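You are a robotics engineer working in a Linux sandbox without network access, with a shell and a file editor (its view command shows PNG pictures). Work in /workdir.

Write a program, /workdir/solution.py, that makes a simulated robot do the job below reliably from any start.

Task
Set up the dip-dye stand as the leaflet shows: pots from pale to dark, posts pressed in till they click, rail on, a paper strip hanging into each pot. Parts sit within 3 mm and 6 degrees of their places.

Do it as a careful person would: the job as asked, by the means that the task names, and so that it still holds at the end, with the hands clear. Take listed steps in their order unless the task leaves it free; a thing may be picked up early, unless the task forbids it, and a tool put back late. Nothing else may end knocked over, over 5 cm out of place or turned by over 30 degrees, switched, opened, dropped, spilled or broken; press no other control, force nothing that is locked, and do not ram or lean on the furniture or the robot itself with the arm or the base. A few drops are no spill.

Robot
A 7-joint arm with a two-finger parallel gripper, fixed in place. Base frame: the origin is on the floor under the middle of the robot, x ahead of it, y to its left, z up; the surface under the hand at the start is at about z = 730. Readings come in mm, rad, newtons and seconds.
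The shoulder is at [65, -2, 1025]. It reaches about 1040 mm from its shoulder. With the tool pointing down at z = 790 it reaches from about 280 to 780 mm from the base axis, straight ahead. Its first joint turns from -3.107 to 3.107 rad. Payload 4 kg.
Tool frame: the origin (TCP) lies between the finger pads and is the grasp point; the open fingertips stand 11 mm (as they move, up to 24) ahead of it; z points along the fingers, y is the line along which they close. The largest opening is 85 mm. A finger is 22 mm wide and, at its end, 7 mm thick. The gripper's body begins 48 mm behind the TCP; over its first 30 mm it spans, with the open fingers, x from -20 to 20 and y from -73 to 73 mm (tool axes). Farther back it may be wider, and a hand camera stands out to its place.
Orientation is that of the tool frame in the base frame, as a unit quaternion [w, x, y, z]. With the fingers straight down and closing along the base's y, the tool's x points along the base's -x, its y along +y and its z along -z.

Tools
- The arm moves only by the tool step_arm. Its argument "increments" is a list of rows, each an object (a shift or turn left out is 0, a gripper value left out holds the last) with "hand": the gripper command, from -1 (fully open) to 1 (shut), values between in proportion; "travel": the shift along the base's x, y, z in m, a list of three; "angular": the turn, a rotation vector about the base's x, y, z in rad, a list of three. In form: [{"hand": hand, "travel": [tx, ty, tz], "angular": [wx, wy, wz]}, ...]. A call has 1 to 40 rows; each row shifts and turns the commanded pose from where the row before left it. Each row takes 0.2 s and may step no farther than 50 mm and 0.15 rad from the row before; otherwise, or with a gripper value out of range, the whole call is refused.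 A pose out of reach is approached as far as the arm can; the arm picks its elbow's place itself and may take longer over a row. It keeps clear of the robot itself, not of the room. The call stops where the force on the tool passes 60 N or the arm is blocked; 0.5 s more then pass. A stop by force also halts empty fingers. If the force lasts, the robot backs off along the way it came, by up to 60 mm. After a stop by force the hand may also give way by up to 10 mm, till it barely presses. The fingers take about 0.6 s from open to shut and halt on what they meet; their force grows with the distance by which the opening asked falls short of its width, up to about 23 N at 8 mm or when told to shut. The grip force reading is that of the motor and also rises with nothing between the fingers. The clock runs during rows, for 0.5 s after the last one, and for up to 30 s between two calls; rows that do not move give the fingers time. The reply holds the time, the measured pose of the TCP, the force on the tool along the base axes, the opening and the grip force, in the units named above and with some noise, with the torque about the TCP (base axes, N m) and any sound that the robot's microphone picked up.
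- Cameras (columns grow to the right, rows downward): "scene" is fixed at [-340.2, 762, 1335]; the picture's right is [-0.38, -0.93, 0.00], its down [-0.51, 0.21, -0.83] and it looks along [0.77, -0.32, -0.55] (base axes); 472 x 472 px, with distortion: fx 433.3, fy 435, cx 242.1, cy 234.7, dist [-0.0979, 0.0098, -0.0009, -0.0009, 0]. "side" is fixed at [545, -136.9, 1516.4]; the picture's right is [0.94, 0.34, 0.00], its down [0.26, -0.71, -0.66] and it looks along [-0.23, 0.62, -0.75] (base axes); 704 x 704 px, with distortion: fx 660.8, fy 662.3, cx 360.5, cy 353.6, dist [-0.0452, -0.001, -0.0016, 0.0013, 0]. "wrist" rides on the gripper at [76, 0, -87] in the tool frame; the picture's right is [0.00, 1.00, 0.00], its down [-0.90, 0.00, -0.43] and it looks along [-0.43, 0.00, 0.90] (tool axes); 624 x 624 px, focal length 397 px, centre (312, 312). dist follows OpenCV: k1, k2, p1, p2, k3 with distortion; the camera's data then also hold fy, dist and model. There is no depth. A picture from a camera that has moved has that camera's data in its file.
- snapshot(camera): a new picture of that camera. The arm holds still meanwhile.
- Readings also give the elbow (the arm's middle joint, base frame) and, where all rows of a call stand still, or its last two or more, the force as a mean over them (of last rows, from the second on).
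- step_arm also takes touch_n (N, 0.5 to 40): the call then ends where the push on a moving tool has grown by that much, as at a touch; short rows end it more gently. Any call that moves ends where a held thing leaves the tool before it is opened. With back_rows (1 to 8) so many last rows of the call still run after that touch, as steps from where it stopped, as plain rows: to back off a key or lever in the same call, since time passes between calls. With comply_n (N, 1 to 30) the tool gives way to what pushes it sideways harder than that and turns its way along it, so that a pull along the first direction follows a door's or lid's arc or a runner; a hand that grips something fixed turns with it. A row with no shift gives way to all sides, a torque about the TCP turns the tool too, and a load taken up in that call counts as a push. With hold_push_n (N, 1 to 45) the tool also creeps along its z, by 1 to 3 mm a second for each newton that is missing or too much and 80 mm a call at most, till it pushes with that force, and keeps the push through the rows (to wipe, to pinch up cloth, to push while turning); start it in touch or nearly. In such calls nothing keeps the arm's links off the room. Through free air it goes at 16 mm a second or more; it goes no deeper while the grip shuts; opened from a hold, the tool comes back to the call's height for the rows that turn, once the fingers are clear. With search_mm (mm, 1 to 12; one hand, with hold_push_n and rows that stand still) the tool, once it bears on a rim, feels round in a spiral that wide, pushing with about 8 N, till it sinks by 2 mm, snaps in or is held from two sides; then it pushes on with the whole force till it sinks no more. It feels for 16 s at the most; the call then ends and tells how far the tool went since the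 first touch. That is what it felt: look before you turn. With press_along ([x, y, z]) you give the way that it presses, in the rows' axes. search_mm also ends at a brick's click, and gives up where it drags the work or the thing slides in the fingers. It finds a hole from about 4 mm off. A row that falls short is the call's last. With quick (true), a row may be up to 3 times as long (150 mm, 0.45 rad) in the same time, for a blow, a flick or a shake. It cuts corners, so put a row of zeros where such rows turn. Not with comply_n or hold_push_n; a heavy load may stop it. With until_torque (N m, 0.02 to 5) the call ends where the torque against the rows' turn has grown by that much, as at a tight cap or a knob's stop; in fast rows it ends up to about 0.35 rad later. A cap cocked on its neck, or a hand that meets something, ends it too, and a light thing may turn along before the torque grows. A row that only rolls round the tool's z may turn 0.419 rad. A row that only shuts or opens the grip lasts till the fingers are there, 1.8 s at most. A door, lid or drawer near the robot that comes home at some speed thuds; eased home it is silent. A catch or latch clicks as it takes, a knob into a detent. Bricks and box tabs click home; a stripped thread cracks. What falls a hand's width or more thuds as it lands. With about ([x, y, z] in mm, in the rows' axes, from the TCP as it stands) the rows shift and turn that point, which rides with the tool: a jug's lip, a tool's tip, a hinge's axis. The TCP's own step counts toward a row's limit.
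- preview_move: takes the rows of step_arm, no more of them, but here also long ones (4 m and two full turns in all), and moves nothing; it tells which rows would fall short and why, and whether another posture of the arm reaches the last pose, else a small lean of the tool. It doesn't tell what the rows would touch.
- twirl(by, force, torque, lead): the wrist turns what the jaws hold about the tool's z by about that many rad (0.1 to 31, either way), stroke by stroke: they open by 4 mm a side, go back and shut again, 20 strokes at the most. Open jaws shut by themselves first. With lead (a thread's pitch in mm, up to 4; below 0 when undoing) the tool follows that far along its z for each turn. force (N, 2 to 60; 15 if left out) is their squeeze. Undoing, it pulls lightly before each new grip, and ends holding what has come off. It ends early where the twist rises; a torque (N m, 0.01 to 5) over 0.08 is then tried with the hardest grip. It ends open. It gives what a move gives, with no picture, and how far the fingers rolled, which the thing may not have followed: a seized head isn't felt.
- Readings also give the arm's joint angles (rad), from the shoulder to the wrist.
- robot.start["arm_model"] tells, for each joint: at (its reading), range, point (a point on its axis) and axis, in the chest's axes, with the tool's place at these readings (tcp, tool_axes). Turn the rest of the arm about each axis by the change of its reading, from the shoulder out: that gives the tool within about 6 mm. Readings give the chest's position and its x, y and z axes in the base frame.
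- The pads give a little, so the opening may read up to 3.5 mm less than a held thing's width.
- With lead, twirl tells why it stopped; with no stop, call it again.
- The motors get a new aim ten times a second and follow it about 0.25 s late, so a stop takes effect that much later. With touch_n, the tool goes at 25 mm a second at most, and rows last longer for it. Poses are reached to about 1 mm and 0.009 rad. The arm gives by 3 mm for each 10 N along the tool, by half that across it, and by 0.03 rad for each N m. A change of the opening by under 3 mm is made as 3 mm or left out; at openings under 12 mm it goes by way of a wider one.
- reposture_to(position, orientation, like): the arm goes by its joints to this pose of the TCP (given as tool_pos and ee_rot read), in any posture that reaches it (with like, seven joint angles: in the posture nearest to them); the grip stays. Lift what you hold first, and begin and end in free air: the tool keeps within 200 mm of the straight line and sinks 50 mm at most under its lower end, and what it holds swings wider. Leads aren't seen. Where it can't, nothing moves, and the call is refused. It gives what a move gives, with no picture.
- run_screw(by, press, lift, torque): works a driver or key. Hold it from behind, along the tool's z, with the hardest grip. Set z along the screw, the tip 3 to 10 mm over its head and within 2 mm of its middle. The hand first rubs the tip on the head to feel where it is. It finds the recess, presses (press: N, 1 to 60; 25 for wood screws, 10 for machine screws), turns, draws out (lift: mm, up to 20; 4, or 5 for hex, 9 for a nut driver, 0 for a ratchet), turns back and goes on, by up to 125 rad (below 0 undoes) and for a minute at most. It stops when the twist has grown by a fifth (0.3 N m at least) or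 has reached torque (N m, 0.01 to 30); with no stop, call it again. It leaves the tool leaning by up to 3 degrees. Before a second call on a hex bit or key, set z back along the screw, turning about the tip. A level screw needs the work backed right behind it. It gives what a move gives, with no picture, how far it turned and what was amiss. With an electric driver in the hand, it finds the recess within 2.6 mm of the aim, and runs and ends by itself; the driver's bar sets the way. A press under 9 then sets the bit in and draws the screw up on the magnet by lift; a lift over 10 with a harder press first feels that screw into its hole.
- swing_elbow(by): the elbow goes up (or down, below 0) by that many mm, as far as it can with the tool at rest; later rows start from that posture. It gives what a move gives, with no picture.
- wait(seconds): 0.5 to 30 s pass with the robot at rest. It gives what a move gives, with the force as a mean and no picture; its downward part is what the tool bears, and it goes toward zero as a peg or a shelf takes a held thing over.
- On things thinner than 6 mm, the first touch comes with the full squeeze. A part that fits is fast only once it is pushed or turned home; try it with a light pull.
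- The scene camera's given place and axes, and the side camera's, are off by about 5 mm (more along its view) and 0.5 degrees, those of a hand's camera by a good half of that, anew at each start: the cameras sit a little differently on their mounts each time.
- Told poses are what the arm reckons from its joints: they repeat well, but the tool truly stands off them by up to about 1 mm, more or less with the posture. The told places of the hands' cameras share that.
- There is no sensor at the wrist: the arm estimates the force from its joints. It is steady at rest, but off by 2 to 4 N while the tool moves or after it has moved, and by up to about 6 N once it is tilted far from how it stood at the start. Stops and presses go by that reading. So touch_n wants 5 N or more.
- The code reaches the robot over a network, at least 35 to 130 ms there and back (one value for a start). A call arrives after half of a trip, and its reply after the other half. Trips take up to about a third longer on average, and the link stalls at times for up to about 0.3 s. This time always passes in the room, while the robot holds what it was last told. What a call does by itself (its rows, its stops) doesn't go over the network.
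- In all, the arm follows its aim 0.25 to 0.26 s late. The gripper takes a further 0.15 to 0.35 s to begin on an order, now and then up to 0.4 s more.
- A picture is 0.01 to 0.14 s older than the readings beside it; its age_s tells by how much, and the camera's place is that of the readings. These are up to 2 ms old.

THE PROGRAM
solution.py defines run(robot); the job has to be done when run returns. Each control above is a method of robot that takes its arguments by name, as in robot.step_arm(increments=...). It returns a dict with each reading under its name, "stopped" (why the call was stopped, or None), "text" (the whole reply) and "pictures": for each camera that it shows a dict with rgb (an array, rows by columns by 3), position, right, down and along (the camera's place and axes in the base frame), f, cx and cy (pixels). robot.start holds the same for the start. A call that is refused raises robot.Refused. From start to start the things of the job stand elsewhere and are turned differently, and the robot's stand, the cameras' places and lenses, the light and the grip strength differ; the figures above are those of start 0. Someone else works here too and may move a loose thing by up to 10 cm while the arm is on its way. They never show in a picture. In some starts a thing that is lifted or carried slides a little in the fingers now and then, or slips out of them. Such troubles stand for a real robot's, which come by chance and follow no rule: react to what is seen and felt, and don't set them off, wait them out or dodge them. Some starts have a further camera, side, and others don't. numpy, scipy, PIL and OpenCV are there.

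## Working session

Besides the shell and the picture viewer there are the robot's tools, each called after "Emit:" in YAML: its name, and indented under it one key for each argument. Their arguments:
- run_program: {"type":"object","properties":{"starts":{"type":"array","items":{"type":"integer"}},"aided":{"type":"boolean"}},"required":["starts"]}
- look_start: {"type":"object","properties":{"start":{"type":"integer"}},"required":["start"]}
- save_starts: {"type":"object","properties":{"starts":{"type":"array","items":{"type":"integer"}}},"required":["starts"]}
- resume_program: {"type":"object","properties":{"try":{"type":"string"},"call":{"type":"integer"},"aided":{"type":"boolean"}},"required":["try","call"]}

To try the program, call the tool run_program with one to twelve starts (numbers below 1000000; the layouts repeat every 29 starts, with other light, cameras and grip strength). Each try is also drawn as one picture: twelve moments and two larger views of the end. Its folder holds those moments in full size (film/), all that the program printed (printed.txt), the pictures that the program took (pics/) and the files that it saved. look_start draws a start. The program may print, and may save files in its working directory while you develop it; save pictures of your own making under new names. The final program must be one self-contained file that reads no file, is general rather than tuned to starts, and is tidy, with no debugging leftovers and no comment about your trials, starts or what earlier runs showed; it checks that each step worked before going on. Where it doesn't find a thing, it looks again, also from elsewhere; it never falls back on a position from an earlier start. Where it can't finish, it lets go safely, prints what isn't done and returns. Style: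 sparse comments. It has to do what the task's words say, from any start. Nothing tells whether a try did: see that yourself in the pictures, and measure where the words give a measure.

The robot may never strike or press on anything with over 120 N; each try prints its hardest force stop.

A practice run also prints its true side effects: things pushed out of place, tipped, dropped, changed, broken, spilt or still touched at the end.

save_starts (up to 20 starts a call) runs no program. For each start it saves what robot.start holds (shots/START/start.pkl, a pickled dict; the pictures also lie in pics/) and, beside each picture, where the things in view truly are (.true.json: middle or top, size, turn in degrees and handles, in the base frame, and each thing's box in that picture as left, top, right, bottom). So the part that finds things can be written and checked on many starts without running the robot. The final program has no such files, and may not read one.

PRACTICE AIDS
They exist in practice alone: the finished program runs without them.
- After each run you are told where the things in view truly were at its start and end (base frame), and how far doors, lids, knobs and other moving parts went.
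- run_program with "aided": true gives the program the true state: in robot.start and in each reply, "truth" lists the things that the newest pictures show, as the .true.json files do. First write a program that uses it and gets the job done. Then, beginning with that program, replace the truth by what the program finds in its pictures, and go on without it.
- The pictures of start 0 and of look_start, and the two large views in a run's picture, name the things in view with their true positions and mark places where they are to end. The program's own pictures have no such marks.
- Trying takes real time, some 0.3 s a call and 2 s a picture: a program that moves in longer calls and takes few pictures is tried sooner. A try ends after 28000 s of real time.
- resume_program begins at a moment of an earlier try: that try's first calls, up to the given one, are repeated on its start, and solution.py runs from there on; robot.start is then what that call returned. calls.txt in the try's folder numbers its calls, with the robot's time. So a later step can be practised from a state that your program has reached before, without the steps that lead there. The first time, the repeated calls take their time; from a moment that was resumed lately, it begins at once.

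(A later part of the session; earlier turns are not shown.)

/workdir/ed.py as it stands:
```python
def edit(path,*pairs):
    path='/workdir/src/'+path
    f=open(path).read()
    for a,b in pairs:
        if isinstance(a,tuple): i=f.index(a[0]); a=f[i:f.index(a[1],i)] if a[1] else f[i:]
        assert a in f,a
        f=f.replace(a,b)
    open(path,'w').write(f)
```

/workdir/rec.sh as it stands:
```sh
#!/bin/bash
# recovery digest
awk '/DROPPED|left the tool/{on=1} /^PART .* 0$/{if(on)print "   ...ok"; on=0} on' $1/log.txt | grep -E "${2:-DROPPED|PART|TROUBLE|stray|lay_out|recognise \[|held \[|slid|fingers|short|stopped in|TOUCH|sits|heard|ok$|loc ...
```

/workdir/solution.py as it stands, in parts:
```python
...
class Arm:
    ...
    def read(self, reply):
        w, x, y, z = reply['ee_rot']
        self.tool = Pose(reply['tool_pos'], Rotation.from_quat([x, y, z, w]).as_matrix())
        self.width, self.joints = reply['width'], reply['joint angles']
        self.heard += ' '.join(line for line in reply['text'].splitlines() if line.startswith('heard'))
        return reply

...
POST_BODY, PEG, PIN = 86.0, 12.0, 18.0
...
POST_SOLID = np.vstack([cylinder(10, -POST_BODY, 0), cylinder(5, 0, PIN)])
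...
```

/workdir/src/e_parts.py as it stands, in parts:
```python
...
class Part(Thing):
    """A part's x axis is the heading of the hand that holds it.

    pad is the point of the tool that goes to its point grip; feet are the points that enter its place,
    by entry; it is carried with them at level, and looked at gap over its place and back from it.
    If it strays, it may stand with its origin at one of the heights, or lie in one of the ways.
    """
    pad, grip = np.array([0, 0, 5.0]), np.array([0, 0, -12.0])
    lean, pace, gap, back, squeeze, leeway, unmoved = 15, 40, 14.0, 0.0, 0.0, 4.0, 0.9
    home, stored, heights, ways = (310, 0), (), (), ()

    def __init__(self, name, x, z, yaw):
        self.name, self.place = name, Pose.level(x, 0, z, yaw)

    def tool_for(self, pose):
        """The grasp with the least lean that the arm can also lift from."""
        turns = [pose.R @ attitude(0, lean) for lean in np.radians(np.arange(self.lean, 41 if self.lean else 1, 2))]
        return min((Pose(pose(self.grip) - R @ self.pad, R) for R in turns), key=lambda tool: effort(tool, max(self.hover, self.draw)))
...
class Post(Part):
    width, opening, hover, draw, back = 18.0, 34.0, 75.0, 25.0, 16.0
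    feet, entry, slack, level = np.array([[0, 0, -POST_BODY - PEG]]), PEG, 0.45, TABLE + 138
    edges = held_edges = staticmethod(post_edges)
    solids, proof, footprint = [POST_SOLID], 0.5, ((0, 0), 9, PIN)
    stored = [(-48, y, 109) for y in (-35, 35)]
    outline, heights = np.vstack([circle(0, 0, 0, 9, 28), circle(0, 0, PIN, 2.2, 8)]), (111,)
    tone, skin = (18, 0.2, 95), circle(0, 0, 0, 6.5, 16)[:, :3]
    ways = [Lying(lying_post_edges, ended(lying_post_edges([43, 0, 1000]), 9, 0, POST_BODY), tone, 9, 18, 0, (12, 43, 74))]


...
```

```bash
cd /workdir && for s in 55 56; do echo "=== $s"; ./rec.sh runs/022_start$s "" 170 | head -90; done
```

```text
=== 55
DROPPED the post at the dark end 0 9 [259. 58. 181.]
TROUBLE dropped
PART the post at the dark end 1
 fingers 34.0 w 33.6 0.0 F [-0.3, 3.0, -3.7] [658. 249.7 938.6] 
 sits [548. 275.5 842.3] yaw 45.44 tilt 0.04 seen 1.00 sup 0.23 [-1.74 0.24 0.03] [0. 0.04] TRUE rail [659.0, 250.0, 799.0] yaw -56.0 tilt 0
 stray 111 0 [659.2 249.9 840.3] yaw -0.00 tilt 0.37 seen 1.00 sup 0.74 0.72 True TRUE rail [659.0, 250.0, 799.0] yaw -56.0 tilt 0
 stray 111 0 [659.2 249.9 840.3] yaw -0.00 tilt 0.36 seen 1.00 sup 0.73 0.71 True TRUE rail [659.0, 250.0, 799.0] yaw -56.0 tilt 0
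 stray 111 0 [659.1 249.9 840.4] yaw -0.00 tilt 0.41 seen 1.00 sup 0.75 0.73 True TRUE rail [659.0, 250.0, 799.0] yaw -56.0 tilt 0
 recognise [659.4 250.3 838.5] yaw 22.64 tilt 0.04 seen 1.00 sup 0.91 [ 0.2 0.4 -2. ] TRUE rail [659.0, 250.0, 799.0] yaw -56.0 tilt 0
 recognise [659. 250.3 838.3] yaw 22.64 tilt 0.05 seen 1.00 sup 0.93 [-0.4 0. -0.1] TRUE rail [659.0, 250.0, 799.0] yaw -56.0 tilt 0
 fingers 0.0 w 17.6 24.7 F [1.4, 3.3, 1.0] [657.5 249.9 831.1] 
 held [537.6 265.6 965.7] yaw 45.15 tilt 0.47 seen 1.00 sup 0.77 [0.09 0.39 0.3 ] [-0.37 -0. -0. ] TRUE rail [538.0, 265.0, 927.0] yaw -33.0 tilt 0
 held [537.9 265.4 868.4] yaw 45.06 tilt 0.30 seen 1.00 sup 0.85 [ 0.5 -0.27 0.23] [-0.02 0.12 0. ] TRUE rail [537.0, 265.0, 829.0] yaw -33.0 tilt 0
 send 14 {'touch_n': 7} None to [548.8 274.8 828.5] F [0.7, 3.7, -0.5] w 17.6 t 250.1 stopped in row 14: TOUCH
 short 0.3 miss 0.49
 send 12 {'touch_n': 25} None to [548.3 275.3 816.4] F [-3.8, 0.9, 14.4] w 17.6 t 253.1 heard: snap
 fingers 34.0 w 34.6 0.0 F [-0.4, 2.7, -3.1] [548.9 276.3 827.3] 
 sits [548.9 277. 842. ] yaw 45.46 tilt 0.13 seen 1.00 sup 0.84 [-0.25 0.27 -0.1 ] [-0. 0.13] TRUE rail [549.0, 277.0, 802.0] yaw -33.0 tilt 0
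 ...ok
DROPPED strip 4 5 12 [166. 21. 243.]
TROUBLE dropped
PART strip 4 1
 fingers 40.0 w 39.7 0.1 F [-0.7, 5.1, -0.5] [567.2 289.1 999.2] 
 sits [469.5 352.2 873.8] yaw 45.49 tilt 0.01 seen 1.00 sup 0.41 [-2.94 2.55 0.01] [-0.08 0. ] TRUE paper [434.0, 391.0, 819.0] yaw -44.0 tilt 0
 stray 25 1 [541.7 310.1 767.7] yaw -20.10 tilt 9.81 seen 0.74 sup 0.89 0.89 True TRUE paper [591.0, 292.0, 757.0] yaw 70.0 tilt 81
 stray 25 1 [657.9 268.2 743. ] yaw 160.37 tilt 12.14 seen 0.90 sup 0.59 0.59 True TRUE paper [591.0, 292.0, 757.0] yaw 70.0 tilt 81
 stray 25 1 [541.7 310.1 767.7] yaw -20.10 tilt 9.78 seen 0.74 sup 0.89 0.89 True TRUE paper [591.0, 292.0, 757.0] yaw 70.0 tilt 81
 stray 25 1 [556.6 303.2 773.9] yaw -18.70 tilt 18.42 seen 0.82 sup 0.54 0.53 True TRUE paper [591.0, 292.0, 757.0] yaw 70.0 tilt 81
 stray 25 1 [541.6 310.1 767.3] yaw -20.10 tilt 9.64 seen 0.74 sup 0.89 0.88 True TRUE paper [591.0, 292.0, 757.0] yaw 70.0 tilt 81
 locate 0.93 [219. 632.6 729.5] yaw 131.52 tilt 0.00 seen 1.00 sup 1.00
 lay_out [194.1 598.9 739.5] yaw 76.52 tilt 0.00 seen 0.00 sup 0.00 [10. 0. 0.17] costs 44.138346359187835 94.97536716058994 0.0
 send 1 {} 39.5 to [550.5 306.9 847.7] F [-0.9, 2.9, -0.8] w 48.0 t 421.4 stops so far: 1, the hardest at 70 N | stopped in row 1: the force on the tool passed its limit 
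TROUBLE the arm was stopped on its way
PART strip 4 2
 sits [471.7 353.9 873.8] yaw 45.50 tilt 0.01 seen 1.00 sup 0.15 [ 0.04 2.45 -0.02] [-0.02 0. ] TRUE paper [434.0, 391.0, 819.0] yaw -44.0 tilt 0
 stray 25 1 [541.5 310.1 767.3] yaw -20.12 tilt 9.66 seen 0.74 sup 0.88 0.77 True TRUE paper [591.0, 292.0, 757.0] yaw 70.0 tilt 81
 stray 25 1 [657.6 267.8 745.3] yaw 160.09 tilt 10.19 seen 0.90 sup 0.59 0.59 True TRUE paper [591.0, 292.0, 757.0] yaw 70.0 tilt 81
 stray 25 1 [541.5 310. 767.3] yaw -20.10 tilt 9.63 seen 0.74 sup 0.88 0.77 True TRUE paper [591.0, 292.0, 757.0] yaw 70.0 tilt 81
 stray 25 1 [556.7 303.1 773.2] yaw -18.79 tilt 17.51 seen 0.82 sup 0.54 0.54 True TRUE paper [591.0, 292.0, 757.0] yaw 70.0 tilt 81
 stray 25 1 [541.6 310.1 767. ] yaw -20.12 tilt 9.48 seen 0.74 sup 0.87 0.77 True TRUE paper [591.0, 292.0, 757.0] yaw 70.0 tilt 81
 stray 25 2 [679.4 293. 742.6] yaw -137.25 tilt 0.76 seen 0.97 sup 0.52 0.51 True TRUE paper [591.0, 292.0, 757.0] yaw 70.0 tilt 81
 stray 25 2 [577.6 198.2 741.2] yaw 43.17 tilt 2.07 seen 1.00 sup 0.58 0.56 True TRUE paper [591.0, 292.0, 757.0] yaw 70.0 tilt 81
 locate 0.93 [219.6 632.7 729.4] yaw 131.53 tilt 0.00 seen 1.00 sup 1.00
 lay_out [194.7 599. 739.4] yaw 76.53 tilt 0.00 seen 0.00 sup 0.00 [10. 0. 0.] costs 44.48144601004333 95.78590418103568 0.0
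 send 1 {} 39.5 to [553.9 305.6 845.2] F [-2.1, 3.9, -1.7] w 58.9 t 467.1 stops so far: 2, the hardest at 78 N | stopped in row 1: the force on the tool passed its limit 
TROUBLE the arm was stopped on its way
PART strip 4 3
 sits [469.9 351.3 873.8] yaw 45.33 tilt 0.01 seen 1.00 sup 0.30 [-2.85 2.03 0.01] [-0.15 0. ] TRUE paper [434.0, 391.0, 819.0] yaw -44.0 tilt 0
 stray 25 1 [541.6 310.1 766.6] yaw -19.97 tilt 9.36 seen 0.75 sup 0.78 0.56 True TRUE paper [591.0, 292.0, 757.0] yaw 70.0 tilt 81
 stray 25 1 [658.9 267.5 740.9] yaw 160.13 tilt 12.90 seen 0.90 sup 0.57 0.54 True TRUE paper [591.0, 292.0, 757.0] yaw 70.0 tilt 81
 stray 25 1 [541.6 310. 766.6] yaw -19.96 tilt 9.34 seen 0.75 sup 0.78 0.56 True TRUE paper [591.0, 292.0, 757.0] yaw 70.0 tilt 81
 stray 25 1 [541.5 310. 766.1] yaw -19.93 tilt 9.09 seen 0.74 sup 0.77 0.55 True TRUE paper [591.0, 292.0, 757.0] yaw 70.0 tilt 81
 recognise [758.3 215.7 849.7] yaw 42.81 tilt 0.00 seen 1.00 sup 0.87 [-0.5 0.4 -0.2] TRUE paper [758.0, 215.0, 796.0] yaw -47.0 tilt 0
 recognise [758.7 215.8 849.7] yaw 42.45 tilt 0.04 seen 1.00 sup 1.00 [0.4 0.1 0. ] TRUE paper [758.0, 215.0, 796.0] yaw -47.0 tilt 0
 fingers 21.5 w 27.5 14.9 F [-0.2, 3.2, -0.9] [756.6 214.4 858.4] stops so far: 2, the hardest at 78 N
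 held [473. 351.2 988.7] yaw 45.38 tilt 0.27 seen 1.00 sup 0.71 [-0.26 0.12 0.09] [ 0.26 0.07 -0.01] TRUE paper [472.0, 351.0, 935.0] yaw -45.0 tilt 0
 slid [477.8 356.2 979.5] yaw 45.35 tilt 4.97 seen 1.00 sup 0.84 [ 6.7 0.28 -9.16] [ 0.32 4.78 -0.04]
 send 29 {'touch_n': 7} None to [471.8 349.8 876.8] F [-0.2, 5.2, -0.4] w 27.5 t 526.9 stops so far: 2, the hardest at 78 N | stopped in row 29: TOUCH
 short -1.4 miss 0.5
 fingers 40.0 w 39.7 0.2 F [-1.6, 2.3, -2.6] [471.9 350.1 882.7] stops so far: 2, the hardest at 78 N
 sits [473.7 351.9 874. ] yaw 45.54 tilt 0.07 seen 1.00 sup 0.85 [ 0.61 -0.57 0.22] [-0.19 0.07] TRUE paper [473.0, 351.0, 819.0] yaw -44.0 tilt 0
 ...ok
=== 56
DROPPED the post at the dark end 1 13 [303. -20. 203.]
TROUBLE dropped
PART the post at the dark end 1
 fingers 34.0 w 34.3 0.1 F [2.2, -0.5, 0.2] [636.4 203.5 959.3] 
 stray 111 0 [638.6 204. 839.5] yaw -0.00 tilt 0.11 seen 1.00 sup 0.87 0.85 True TRUE rail [638.0, 205.0, 799.0] yaw -66.0 tilt 0
 stray 111 0 [638.6 204. 839.5] yaw -0.00 tilt 0.11 seen 1.00 sup 0.87 0.85 True TRUE rail [638.0, 205.0, 799.0] yaw -66.0 tilt 0
 stray 111 0 [638.6 203.9 839.4] yaw -0.00 tilt 0.11 seen 1.00 sup 0.86 0.85 True TRUE rail [638.0, 205.0, 799.0] yaw -66.0 tilt 0
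 recognise [638.7 204.1 838.7] yaw 19.42 tilt 0.06 seen 1.00 sup 0.91 [ 0.1 0.1 -0.8] TRUE rail [638.0, 205.0, 799.0] yaw -66.0 tilt 0
 recognise [638.8 204.4 839.2] yaw 19.42 tilt 0.03 seen 1.00 sup 0.95 [0.1 0.3 0.5] TRUE rail [638.0, 205.0, 799.0] yaw -66.0 tilt 0
 fingers 0.0 w 18.1 33.2 F [-0.9, -0.1, 0.3] [637.3 204.4 831.5] 
 held [511.1 268.7 966.3] yaw 64.26 tilt 0.37 seen 1.00 sup 0.80 [ 0.2 0.13 -0.12] [-0.48 -0.09 -0. ] TRUE rail [511.0, 269.0, 927.0] yaw -22.0 tilt 0
 held [510.8 270.1 868.3] yaw 64.09 tilt 0.37 seen 1.00 sup 0.87 [-0.17 0.15 0.13] [ 0.08 0.18 -0. ] TRUE rail [511.0, 270.0, 829.0] yaw -22.0 tilt 0
 send 13 {'touch_n': 7} None to [519.2 280.9 827.8] F [-0.4, -0.6, 0.0] w 18.1 t 250.4 stopped in row 4: TOUCH
 send 3 {'hold_push_n': 10, 'search_mm': 2.5, 'press_along': [0, 0, -1]} None to [518.5 282.1 844.6] F [-0.1, -0.9, 0.8] w 18.1 t 253.7 the tool went since the first touc
 short 0.1 miss 0.69
 send 12 {'touch_n': 25} None to [518.7 282.4 816.4] F [-5.2, -4.0, 24.8] w 18.1 t 256.6 heard: snap
 fingers 34.0 w 34.3 0.0 F [1.8, -2.1, -0.3] [518.1 283.1 830.8] 
 sits [518.6 284.2 842. ] yaw 64.13 tilt 0.21 seen 1.00 sup 0.86 [ 0.01 0.27 -0.2 ] [-0. 0.21] TRUE rail [518.0, 284.0, 802.0] yaw -21.0 tilt 0
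 ...ok
DROPPED strip 1 7 18 [112. -84. 243.]
TROUBLE dropped
PART strip 1 1
 fingers 40.0 w 40.8 0.2 F [0.9, -0.5, 2.4] [436.7 229.2 999.2] 
 stray 25 1 [375.2 251. 739.1] yaw -37.02 tilt 3.85 seen 0.96 sup 0.89 0.87 True TRUE paper [417.0, 219.0, 734.0] yaw -127.0 tilt 86
 stray 25 1 [477.6 174. 731.8] yaw 143.02 tilt 3.05 seen 1.00 sup 0.54 0.52 True TRUE paper [417.0, 219.0, 734.0] yaw -127.0 tilt 86
 stray 25 1 [375.2 251. 739.2] yaw -37.04 tilt 3.96 seen 0.96 sup 0.89 0.87 True TRUE paper [417.0, 219.0, 734.0] yaw -127.0 tilt 86
 stray 25 1 [477.6 174. 731.8] yaw 143.00 tilt 3.09 seen 1.00 sup 0.54 0.52 True TRUE paper [417.0, 219.0, 734.0] yaw -127.0 tilt 86
 stray 25 1 [375.2 251.1 739.3] yaw -37.08 tilt 4.04 seen 0.96 sup 0.89 0.87 True TRUE paper [417.0, 219.0, 734.0] yaw -127.0 tilt 86
 stray 25 1 [475.6 174.3 726.5] yaw 142.24 tilt 7.62 seen 1.00 sup 0.57 0.55 True TRUE paper [417.0, 219.0, 734.0] yaw -127.0 tilt 86
 locate 0.96 [180.7 600.6 729.8] yaw 134.66 tilt 0.00 seen 1.00 sup 1.00
 lay_out [157.7 565.6 739.8] yaw 79.66 tilt 0.00 seen 0.00 sup 0.00 [10. 0. -0.17] costs 43.24858975504549 6.4898885859556685 0.0
 recognise [375.2 250.4 738.7] yaw -37.68 tilt 3.87 seen 1.00 sup 0.54 [ 0.1 -0.7 -0.4] TRUE paper [417.0, 219.0, 734.0] yaw -127.0 tilt 86
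TROUBLE it is not where it was
PART strip 1 2
 stray 25 1 [375.3 250.9 739.6] yaw -37.31 tilt 5.00 seen 0.96 sup 0.93 0.81 True TRUE paper [417.0, 219.0, 734.0] yaw -127.0 tilt 86
 stray 25 1 [476.2 173.8 728. ] yaw 142.83 tilt 4.22 seen 1.00 sup 0.57 0.55 True TRUE paper [417.0, 219.0, 734.0] yaw -127.0 tilt 86
 stray 25 1 [375.4 250.9 739.8] yaw -37.34 tilt 5.19 seen 0.96 sup 0.93 0.81 True TRUE paper [417.0, 219.0, 734.0] yaw -127.0 tilt 86
 stray 25 1 [476.2 173.8 727.8] yaw 142.80 tilt 4.29 seen 1.00 sup 0.57 0.55 True TRUE paper [417.0, 219.0, 734.0] yaw -127.0 tilt 86
 stray 25 1 [375.5 250.9 739.9] yaw -37.36 tilt 5.27 seen 0.96 sup 0.92 0.8 True TRUE paper [417.0, 219.0, 734.0] yaw -127.0 tilt 86
 stray 25 1 [476.2 173.8 727.9] yaw 142.82 tilt 4.26 seen 1.00 sup 0.57 0.55 True TRUE paper [417.0, 219.0, 734.0] yaw -127.0 tilt 86
 locate 0.96 [180.7 600.4 729.7] yaw 134.66 tilt 0.00 seen 1.00 sup 1.00
 lay_out [157.6 565.5 739.7] yaw 79.66 tilt 0.00 seen 0.00 sup 0.00 [10. 0. -0.17] costs 43.408500445276786 5.704663011261118 0.0
 recognise [375.4 250.1 739. ] yaw -37.20 tilt 5.01 seen 0.96 sup 0.58 [ 0.1 -0.8 -0.6] TRUE paper [417.0, 219.0, 734.0] yaw -127.0 tilt 86
 recognise [375.2 250.3 739. ] yaw -37.16 tilt 4.98 seen 1.00 sup 0.62 [-0.2 0.2 0.1] TRUE paper [417.0, 219.0, 734.0] yaw -127.0 tilt 86
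 fingers 21.5 w 27.5 18.0 F [-1.0, 0.4, 1.2] [389.4 239.2 758.9] 
 send 18 {'touch_n': 6} None to [160.6 581.4 753.1] F [0.1, -2.4, 3.1] w 27.5 t 384.1 stopped in row 15: TOUCH
 fingers 39.5 w 39.7 0.0 F [0.2, -2.1, 2.2] [161.6 580.9 764. ] 
 stray 25 1 [159.3 566.2 744.2] yaw 78.28 tilt 5.07 seen 1.00 sup 0.87 0.84 True TRUE paper [169.0, 618.0, 738.0] yaw -12.0 tilt 86
 stray 25 1 [159.2 566.2 744.1] yaw 78.21 tilt 5.09 seen 1.00 sup 0.88 0.85 True TRUE paper [169.0, 618.0, 738.0] yaw -12.0 tilt 86
 stray 25 1 [159.4 566.2 744.1] yaw 78.32 tilt 5.04 seen 1.00 sup 0.87 0.84 True TRUE paper [169.0, 618.0, 738.0] yaw -12.0 tilt 86
 stray 25 1 [159.3 566.2 743.9] yaw 78.29 tilt 4.86 seen 1.00 sup 0.88 0.86 True TRUE paper [169.0, 618.0, 738.0] yaw -12.0 tilt 86
 stray 25 1 [159.3 566.2 744.2] yaw 78.29 tilt 5.08 seen 1.00 sup 0.87 0.84 True TRUE paper [169.0, 618.0, 738.0] yaw -12.0 tilt 86
 stray 25 1 [159.4 566.2 744.2] yaw 78.34 tilt 5.07 seen 1.00 sup 0.87 0.84 True TRUE paper [169.0, 618.0, 738.0] yaw -12.0 tilt 86
 recognise [157.8 565.5 744.7] yaw 78.73 tilt 4.80 seen 1.00 sup 0.74 [-1.5 -0.7 0.8] TRUE paper [169.0, 618.0, 738.0] yaw -12.0 tilt 86
 recognise [157.8 565.5 745. ] yaw 78.66 tilt 4.77 seen 1.00 sup 0.75 [-0.1 -0. 0.3] TRUE paper [169.0, 618.0, 738.0] yaw -12.0 tilt 86
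 recognise [157.6 566.8 741.2] yaw 78.32 tilt 4.82 seen 1.00 sup 0.76 [-0.2 1.3 -3.8] TRUE paper [169.0, 618.0, 738.0] yaw -12.0 tilt 86
 fingers 21.5 w 27.5 17.6 F [-0.5, 1.5, -1.0] [156.6 558.3 757.7] 
 held [272.5 404.2 989.2] yaw 64.45 tilt 2.54 seen 1.00 sup 0.98 [ 2.09 -0.08 -0.26] [ 0.1 -2.58 -0.01] TRUE paper [272.0, 406.0, 936.0] yaw -26.0 tilt 2
 held [273.6 404.5 989.1] yaw 64.53 tilt 0.37 seen 1.00 sup 1.00 [0.41 0.42 0.13] [ 0.38 -0.21 -0.01] TRUE paper [273.0, 404.0, 936.0] yaw -26.0 tilt 1
 send 29 {'touch_n': 7} None to [279.4 415.4 877.2] F [-2.6, -2.1, 1.6] w 27.5 t 431.5 stopped in row 29: TOUCH
 short -1.0 miss 0.75
 fingers 40.0 w 40.8 0.0 F [-1.1, -1.6, 1.0] [279.9 416.2 883.4] 
 sits [274.1 403.7 873.4] yaw 64.08 tilt 0.04 seen 1.00 sup 0.53 [-0.08 -0.49 0.32] [0.01 0.03] TRUE paper [273.0, 403.0, 819.0] yaw -26.0 tilt 0
 ...ok
```

```bash
cd /workdir && python - <<'E'
from ed import edit
edit('e_parts.py',
("4.0, 0.9\n","4.0, 0.87\n"),
("    solids, proof, footprint = [POST_SOLID], 0.5, ((0, 0), 9, PIN)","    solids, proof, unmoved, footprint = [POST_SOLID], 0.5, 0.75, ((0, 0), 9, PIN)"))
E
cat > build.sh <<'E'
#!/bin/bash
cd /workdir/src
if [ "$1" = final ]; then cat [a-f]_*.py | grep -v '#DBG$' > ../solution.py
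elif [ "$1" = drops ]; then cat a_head.py dbg.py [b-g]_*.py > ../solution.py
else cat a_head.py dbg.py [b-f]_*.py > ../solution.py; fi
cd /tmp && python -c "import ast;ast.parse(open('/workdir/solution.py').read())" && wc -l /workdir/solution.py
E
./build.sh; ./rec.sh runs/022_start56 "" 170 | sed -n 90,140p; echo; grep -n "PART strip 2" -A14 runs/022_start56/log.txt | head -60 | cut -c1-220
```

```text
1285 /workdir/solution.py

498:PART strip 2 0
499-  swing [-0.7  0.3 -0.1] [ 1.   0.9 -0.3  1.   0.2  1.8 -0.1]
500-  send 15 {} 85 to [ 587.5  195.1 1046.1] err [-0.8 -0.1  0.5] [-0.14 -0.03 -0.27] F [0.9, 0.0, -0.4] w 85.3 q [ 0.2  0.4 -0.2  1.5  0.1  0.9 -0.1] t 441.3 
501-  PIC 78 look_at
502-   locate 0.6 [640.6 145.5 730.1] yaw -52.01 tilt 0.01 seen 0.94 sup 0.85
503-   in holder [np.float64(0.62), np.float64(0.83), np.float64(0.81), np.float64(0.98), np.float64(0.96)]
504-  send 6 {} 40.0 to [601.   56.4 914.2] err [-0.9  0.4  0.2] [ 0.1  -0.03 -0.18] F [0.7, -0.9, -0.1] w 39.7 q [-0.2  0.6 -0.3  1.6 -0.   0.8  0.6] t 444.5 
505-  PIC 79 recognise
506-   recognise [600.5  56.  851.1] yaw 37.78 tilt 0.03 seen 1.00 sup 0.36 [-2.1 -1.6  1. ] TRUE paper [635.0, 85.0, 796.0] yaw -52.0 tilt 0
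507-TROUBLE it is not where it was
508:PART strip 2 1
509-  send 1 {} None to [601.   56.4 914.2] err [-0.9  0.4  0.2] [ 0.1  -0.03 -0.18] F [1.0, -0.9, -0.2] w 39.7 q [-0.2  0.6 -0.3  1.6 -0.   0.8  0.6] t 445.4 
510-  send 6 {} 85 to [ 587.5  195.1 1046.1] err [-0.6  0.5  0.7] [ 0.08  0.01 -0.22] F [-0.9, 1.1, -0.7] w 84.8 q [ 0.2  0.4 -0.2  1.5  0.1  0.9 -0.1] t 447.4 
511-  PIC 80 look_at
512-   locate 0.59 [640.3 145.6 730. ] yaw -52.01 tilt 0.01 seen 0.94 sup 0.86
513-   in holder [np.float64(0.62), np.float64(0.83), np.float64(0.87), np.float64(0.89), np.float64(0.96)]
514-  send 6 {} 40.0 to [600.7  56.6 914.2] err [-1.5  0.2  0.3] [ 0.08 -0.27 -0.36] F [-0.1, 0.2, 3.3] w 40.5 q [-0.2  0.6 -0.3  1.6 -0.   0.8  0.6] t 450.6 
515-  PIC 81 recognise
516-   recognise [600.2  56.2 851. ] yaw 38.49 tilt 0.03 seen 1.00 sup 0.38 [-2.1 -1.6  0.9] TRUE paper [635.0, 85.0, 796.0] yaw -52.0 tilt 0
517-TROUBLE it is not where it was
518:PART strip 2 2
519-  send 1 {} None to [600.7  56.6 914.2] err [-1.1  0.   0.4] [ 0.16 -0.13 -0.45] F [1.4, 0.0, 0.4] w 40.5 q [-0.2  0.6 -0.3  1.6 -0.   0.8  0.6] t 451.6 
520-  send 6 {} 85 to [ 587.5  195.1 1046.1] err [-0.9  0.2  0.7] [-0.18 -0.15 -0.51] F [1.3, -0.5, -0.1] w 85.3 q [ 0.3  0.4 -0.1  1.5  0.1  0.9 -0.1] t 453.3 
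521-  PIC 82 look_at
522-   locate 0.59 [640.3 145.7 730. ] yaw -51.98 tilt 0.01 seen 0.94 sup 0.84
523-   in holder [np.float64(0.62), np.float64(0.81), np.float64(0.89), np.float64(1.0), np.float64(0.91)]
524-  send 6 {} 40.0 to [600.7  56.6 914.2] err [-0.4  0.3  0.4] [ 0.1  -0.03 -0.22] F [1.3, -2.5, 0.4] w 40.5 q [-0.2  0.6 -0.3  1.6 -0.   0.8  0.6] t 456.7 
525-  PIC 83 recognise
526-   recognise [600.3  56.3 851. ] yaw 37.81 tilt 0.03 seen 1.00 sup 0.36 [-2.  -1.6  0.9] TRUE paper [635.0, 85.0, 796.0] yaw -52.0 tilt 0
527-TROUBLE it is not where it was
528:PART strip 2 3
529-  send 1 {} None to [600.7  56.6 914.2] err [-0.6  0.1  0.6] [ 0.04 -0.17 -0.34] F [0.9, -1.9, 0.5] w 40.5 q [-0.2  0.6 -0.3  1.6 -0.   0.8  0.6] t 457.6 
530-  send 6 {} 85 to [ 587.5  195.1 1046.1] err [-1.  -0.6 -0.3] [-0.27 -0.17 -0.65] F [1.6, 0.4, -0.8] w 85.3 q [ 0.3  0.4 -0.1  1.5  0.1  0.9 -0.1] t 459.4 
531-  PIC 84 look_at
532-   locate 0.59 [640.6 145.8 730. ] yaw -51.99 tilt 0.01 seen 0.95 sup 0.83
533-   in holder [np.float64(0.5), np.float64(0.85), np.float64(0.83), np.float64(0.91), np.float64(0.92)]
534-  send 6 {} 40.0 to [601.   56.8 914.2] err [0.1 0.9 0.5] [0.57 0.1  0.45] F [0.4, 0.4, 0.1] w 39.7 q [-0.2  0.6 -0.3  1.6 -0.   0.8  0.6] t 462.7 
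535-  PIC 85 recognise
536-   recognise [600.5  56.5 851.1] yaw 37.98 tilt 0.05 seen 1.00 sup 0.40 [-2.  -1.6  1.1] TRUE paper [635.0, 85.0, 796.0] yaw -52.0 tilt 0
537-TROUBLE it is not where it was
538:PART strip 2 4
539-  send 1 {} None to [601.1  57.7 914.7] err [-0.2  0.2 -0.2] [-0.24  0.05 -0.17] F [0.1, -0.1, 1.1] w 39.7 q [-0.2  0.6 -0.3  1.6 -0.   0.8  0.6] t 463.7 
540-  send 6 {} 85 to [ 587.5  195.1 1046.1] err [ 0.2 -0.3  0.3] [-0.38  0.16 -0.41] F [-0.8, 0.6, -0.1] w 85.3 q [ 0.3  0.4 -0.1  1.5  0.1  0.9 -0.1] t 465.5 
541-  PIC 86 look_at
542-   locate 0.59 [640.3 145.8 730.1] yaw -52.00 tilt 0.01 seen 0.94 sup 0.85
543-   in holder [np.float64(0.5), np.float64(0.94), np.float64(0.79), np.float64(0.83), np.float64(0.83)]
544-  send 6 {} 40.0 to [600.8  56.7 914.2] err [-0.2  0.2 -0.5] [-0.11  0.14  0.03] F [-0.1, -1.0, 1.3] w 40.5 q [-0.1  0.6 -0.2  1.6 -0.   0.8  0.6] t 468.9 
545-  PIC 87 recognise
546-   recognise [600.5  56.5 851.1] yaw 37.82 tilt 0.04 seen 1.00 sup 0.40 [-1.8 -1.4  1. ] TRUE paper [635.0, 85.0, 796.0] yaw -52.0 tilt 0
547-TROUBLE it is not where it was
548:PART strip 2 5
549-  send 1 {} None to [600.8  56.7 914.2] err [-0.4  0.  -0.2] [-0.17  0.   -0.1 ] F [-0.6, -0.1, -1.0] w 40.5 q [-0.1  0.6 -0.2  1.6 -0.   0.8  0.6] t 469.8 
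550-  send 6 {} 85 to [ 587.5  195.1 1046.1] err [-0.2  0.   0.3] [-0.61  0.46 -0.09] F [-0.5, -1.3, 1.0] w 84.8 q [ 0.3  0.4 -0.1  1.5  0.1  0.9 -0.1] t 471.6 
551-  PIC 88 look_at
552-   locate 0.6 [640.5 145.5 730.2] yaw -51.99 tilt 0.00 seen 0.94 sup 0.85
553-   in holder [np.float64(0.57), np.float64(0.92), np.float64(0.75), np.float64(0.98), np.float64(0.91)]
554-  send 6 {} 40.0 to [600.9  56.4 914.4] err [ 0.4 -0.1 -0.7] [ 0.56  0.01 -0.18] F [0.3, 0.4, 1.2] w 40.0 q [-0.2  0.6 -0.2  1.6 -0.   0.8  0.6] t 475.0 
555-  PIC 89 recognise
556-   recognise [600.5  56.2 851.1] yaw 37.80 tilt 0.03 seen 1.00 sup 0.40 [-1.9 -1.5  0.9] TRUE paper [635.0, 85.0, 796.0] yaw -52.0 tilt 0
557-TROUBLE it is not where it was
```

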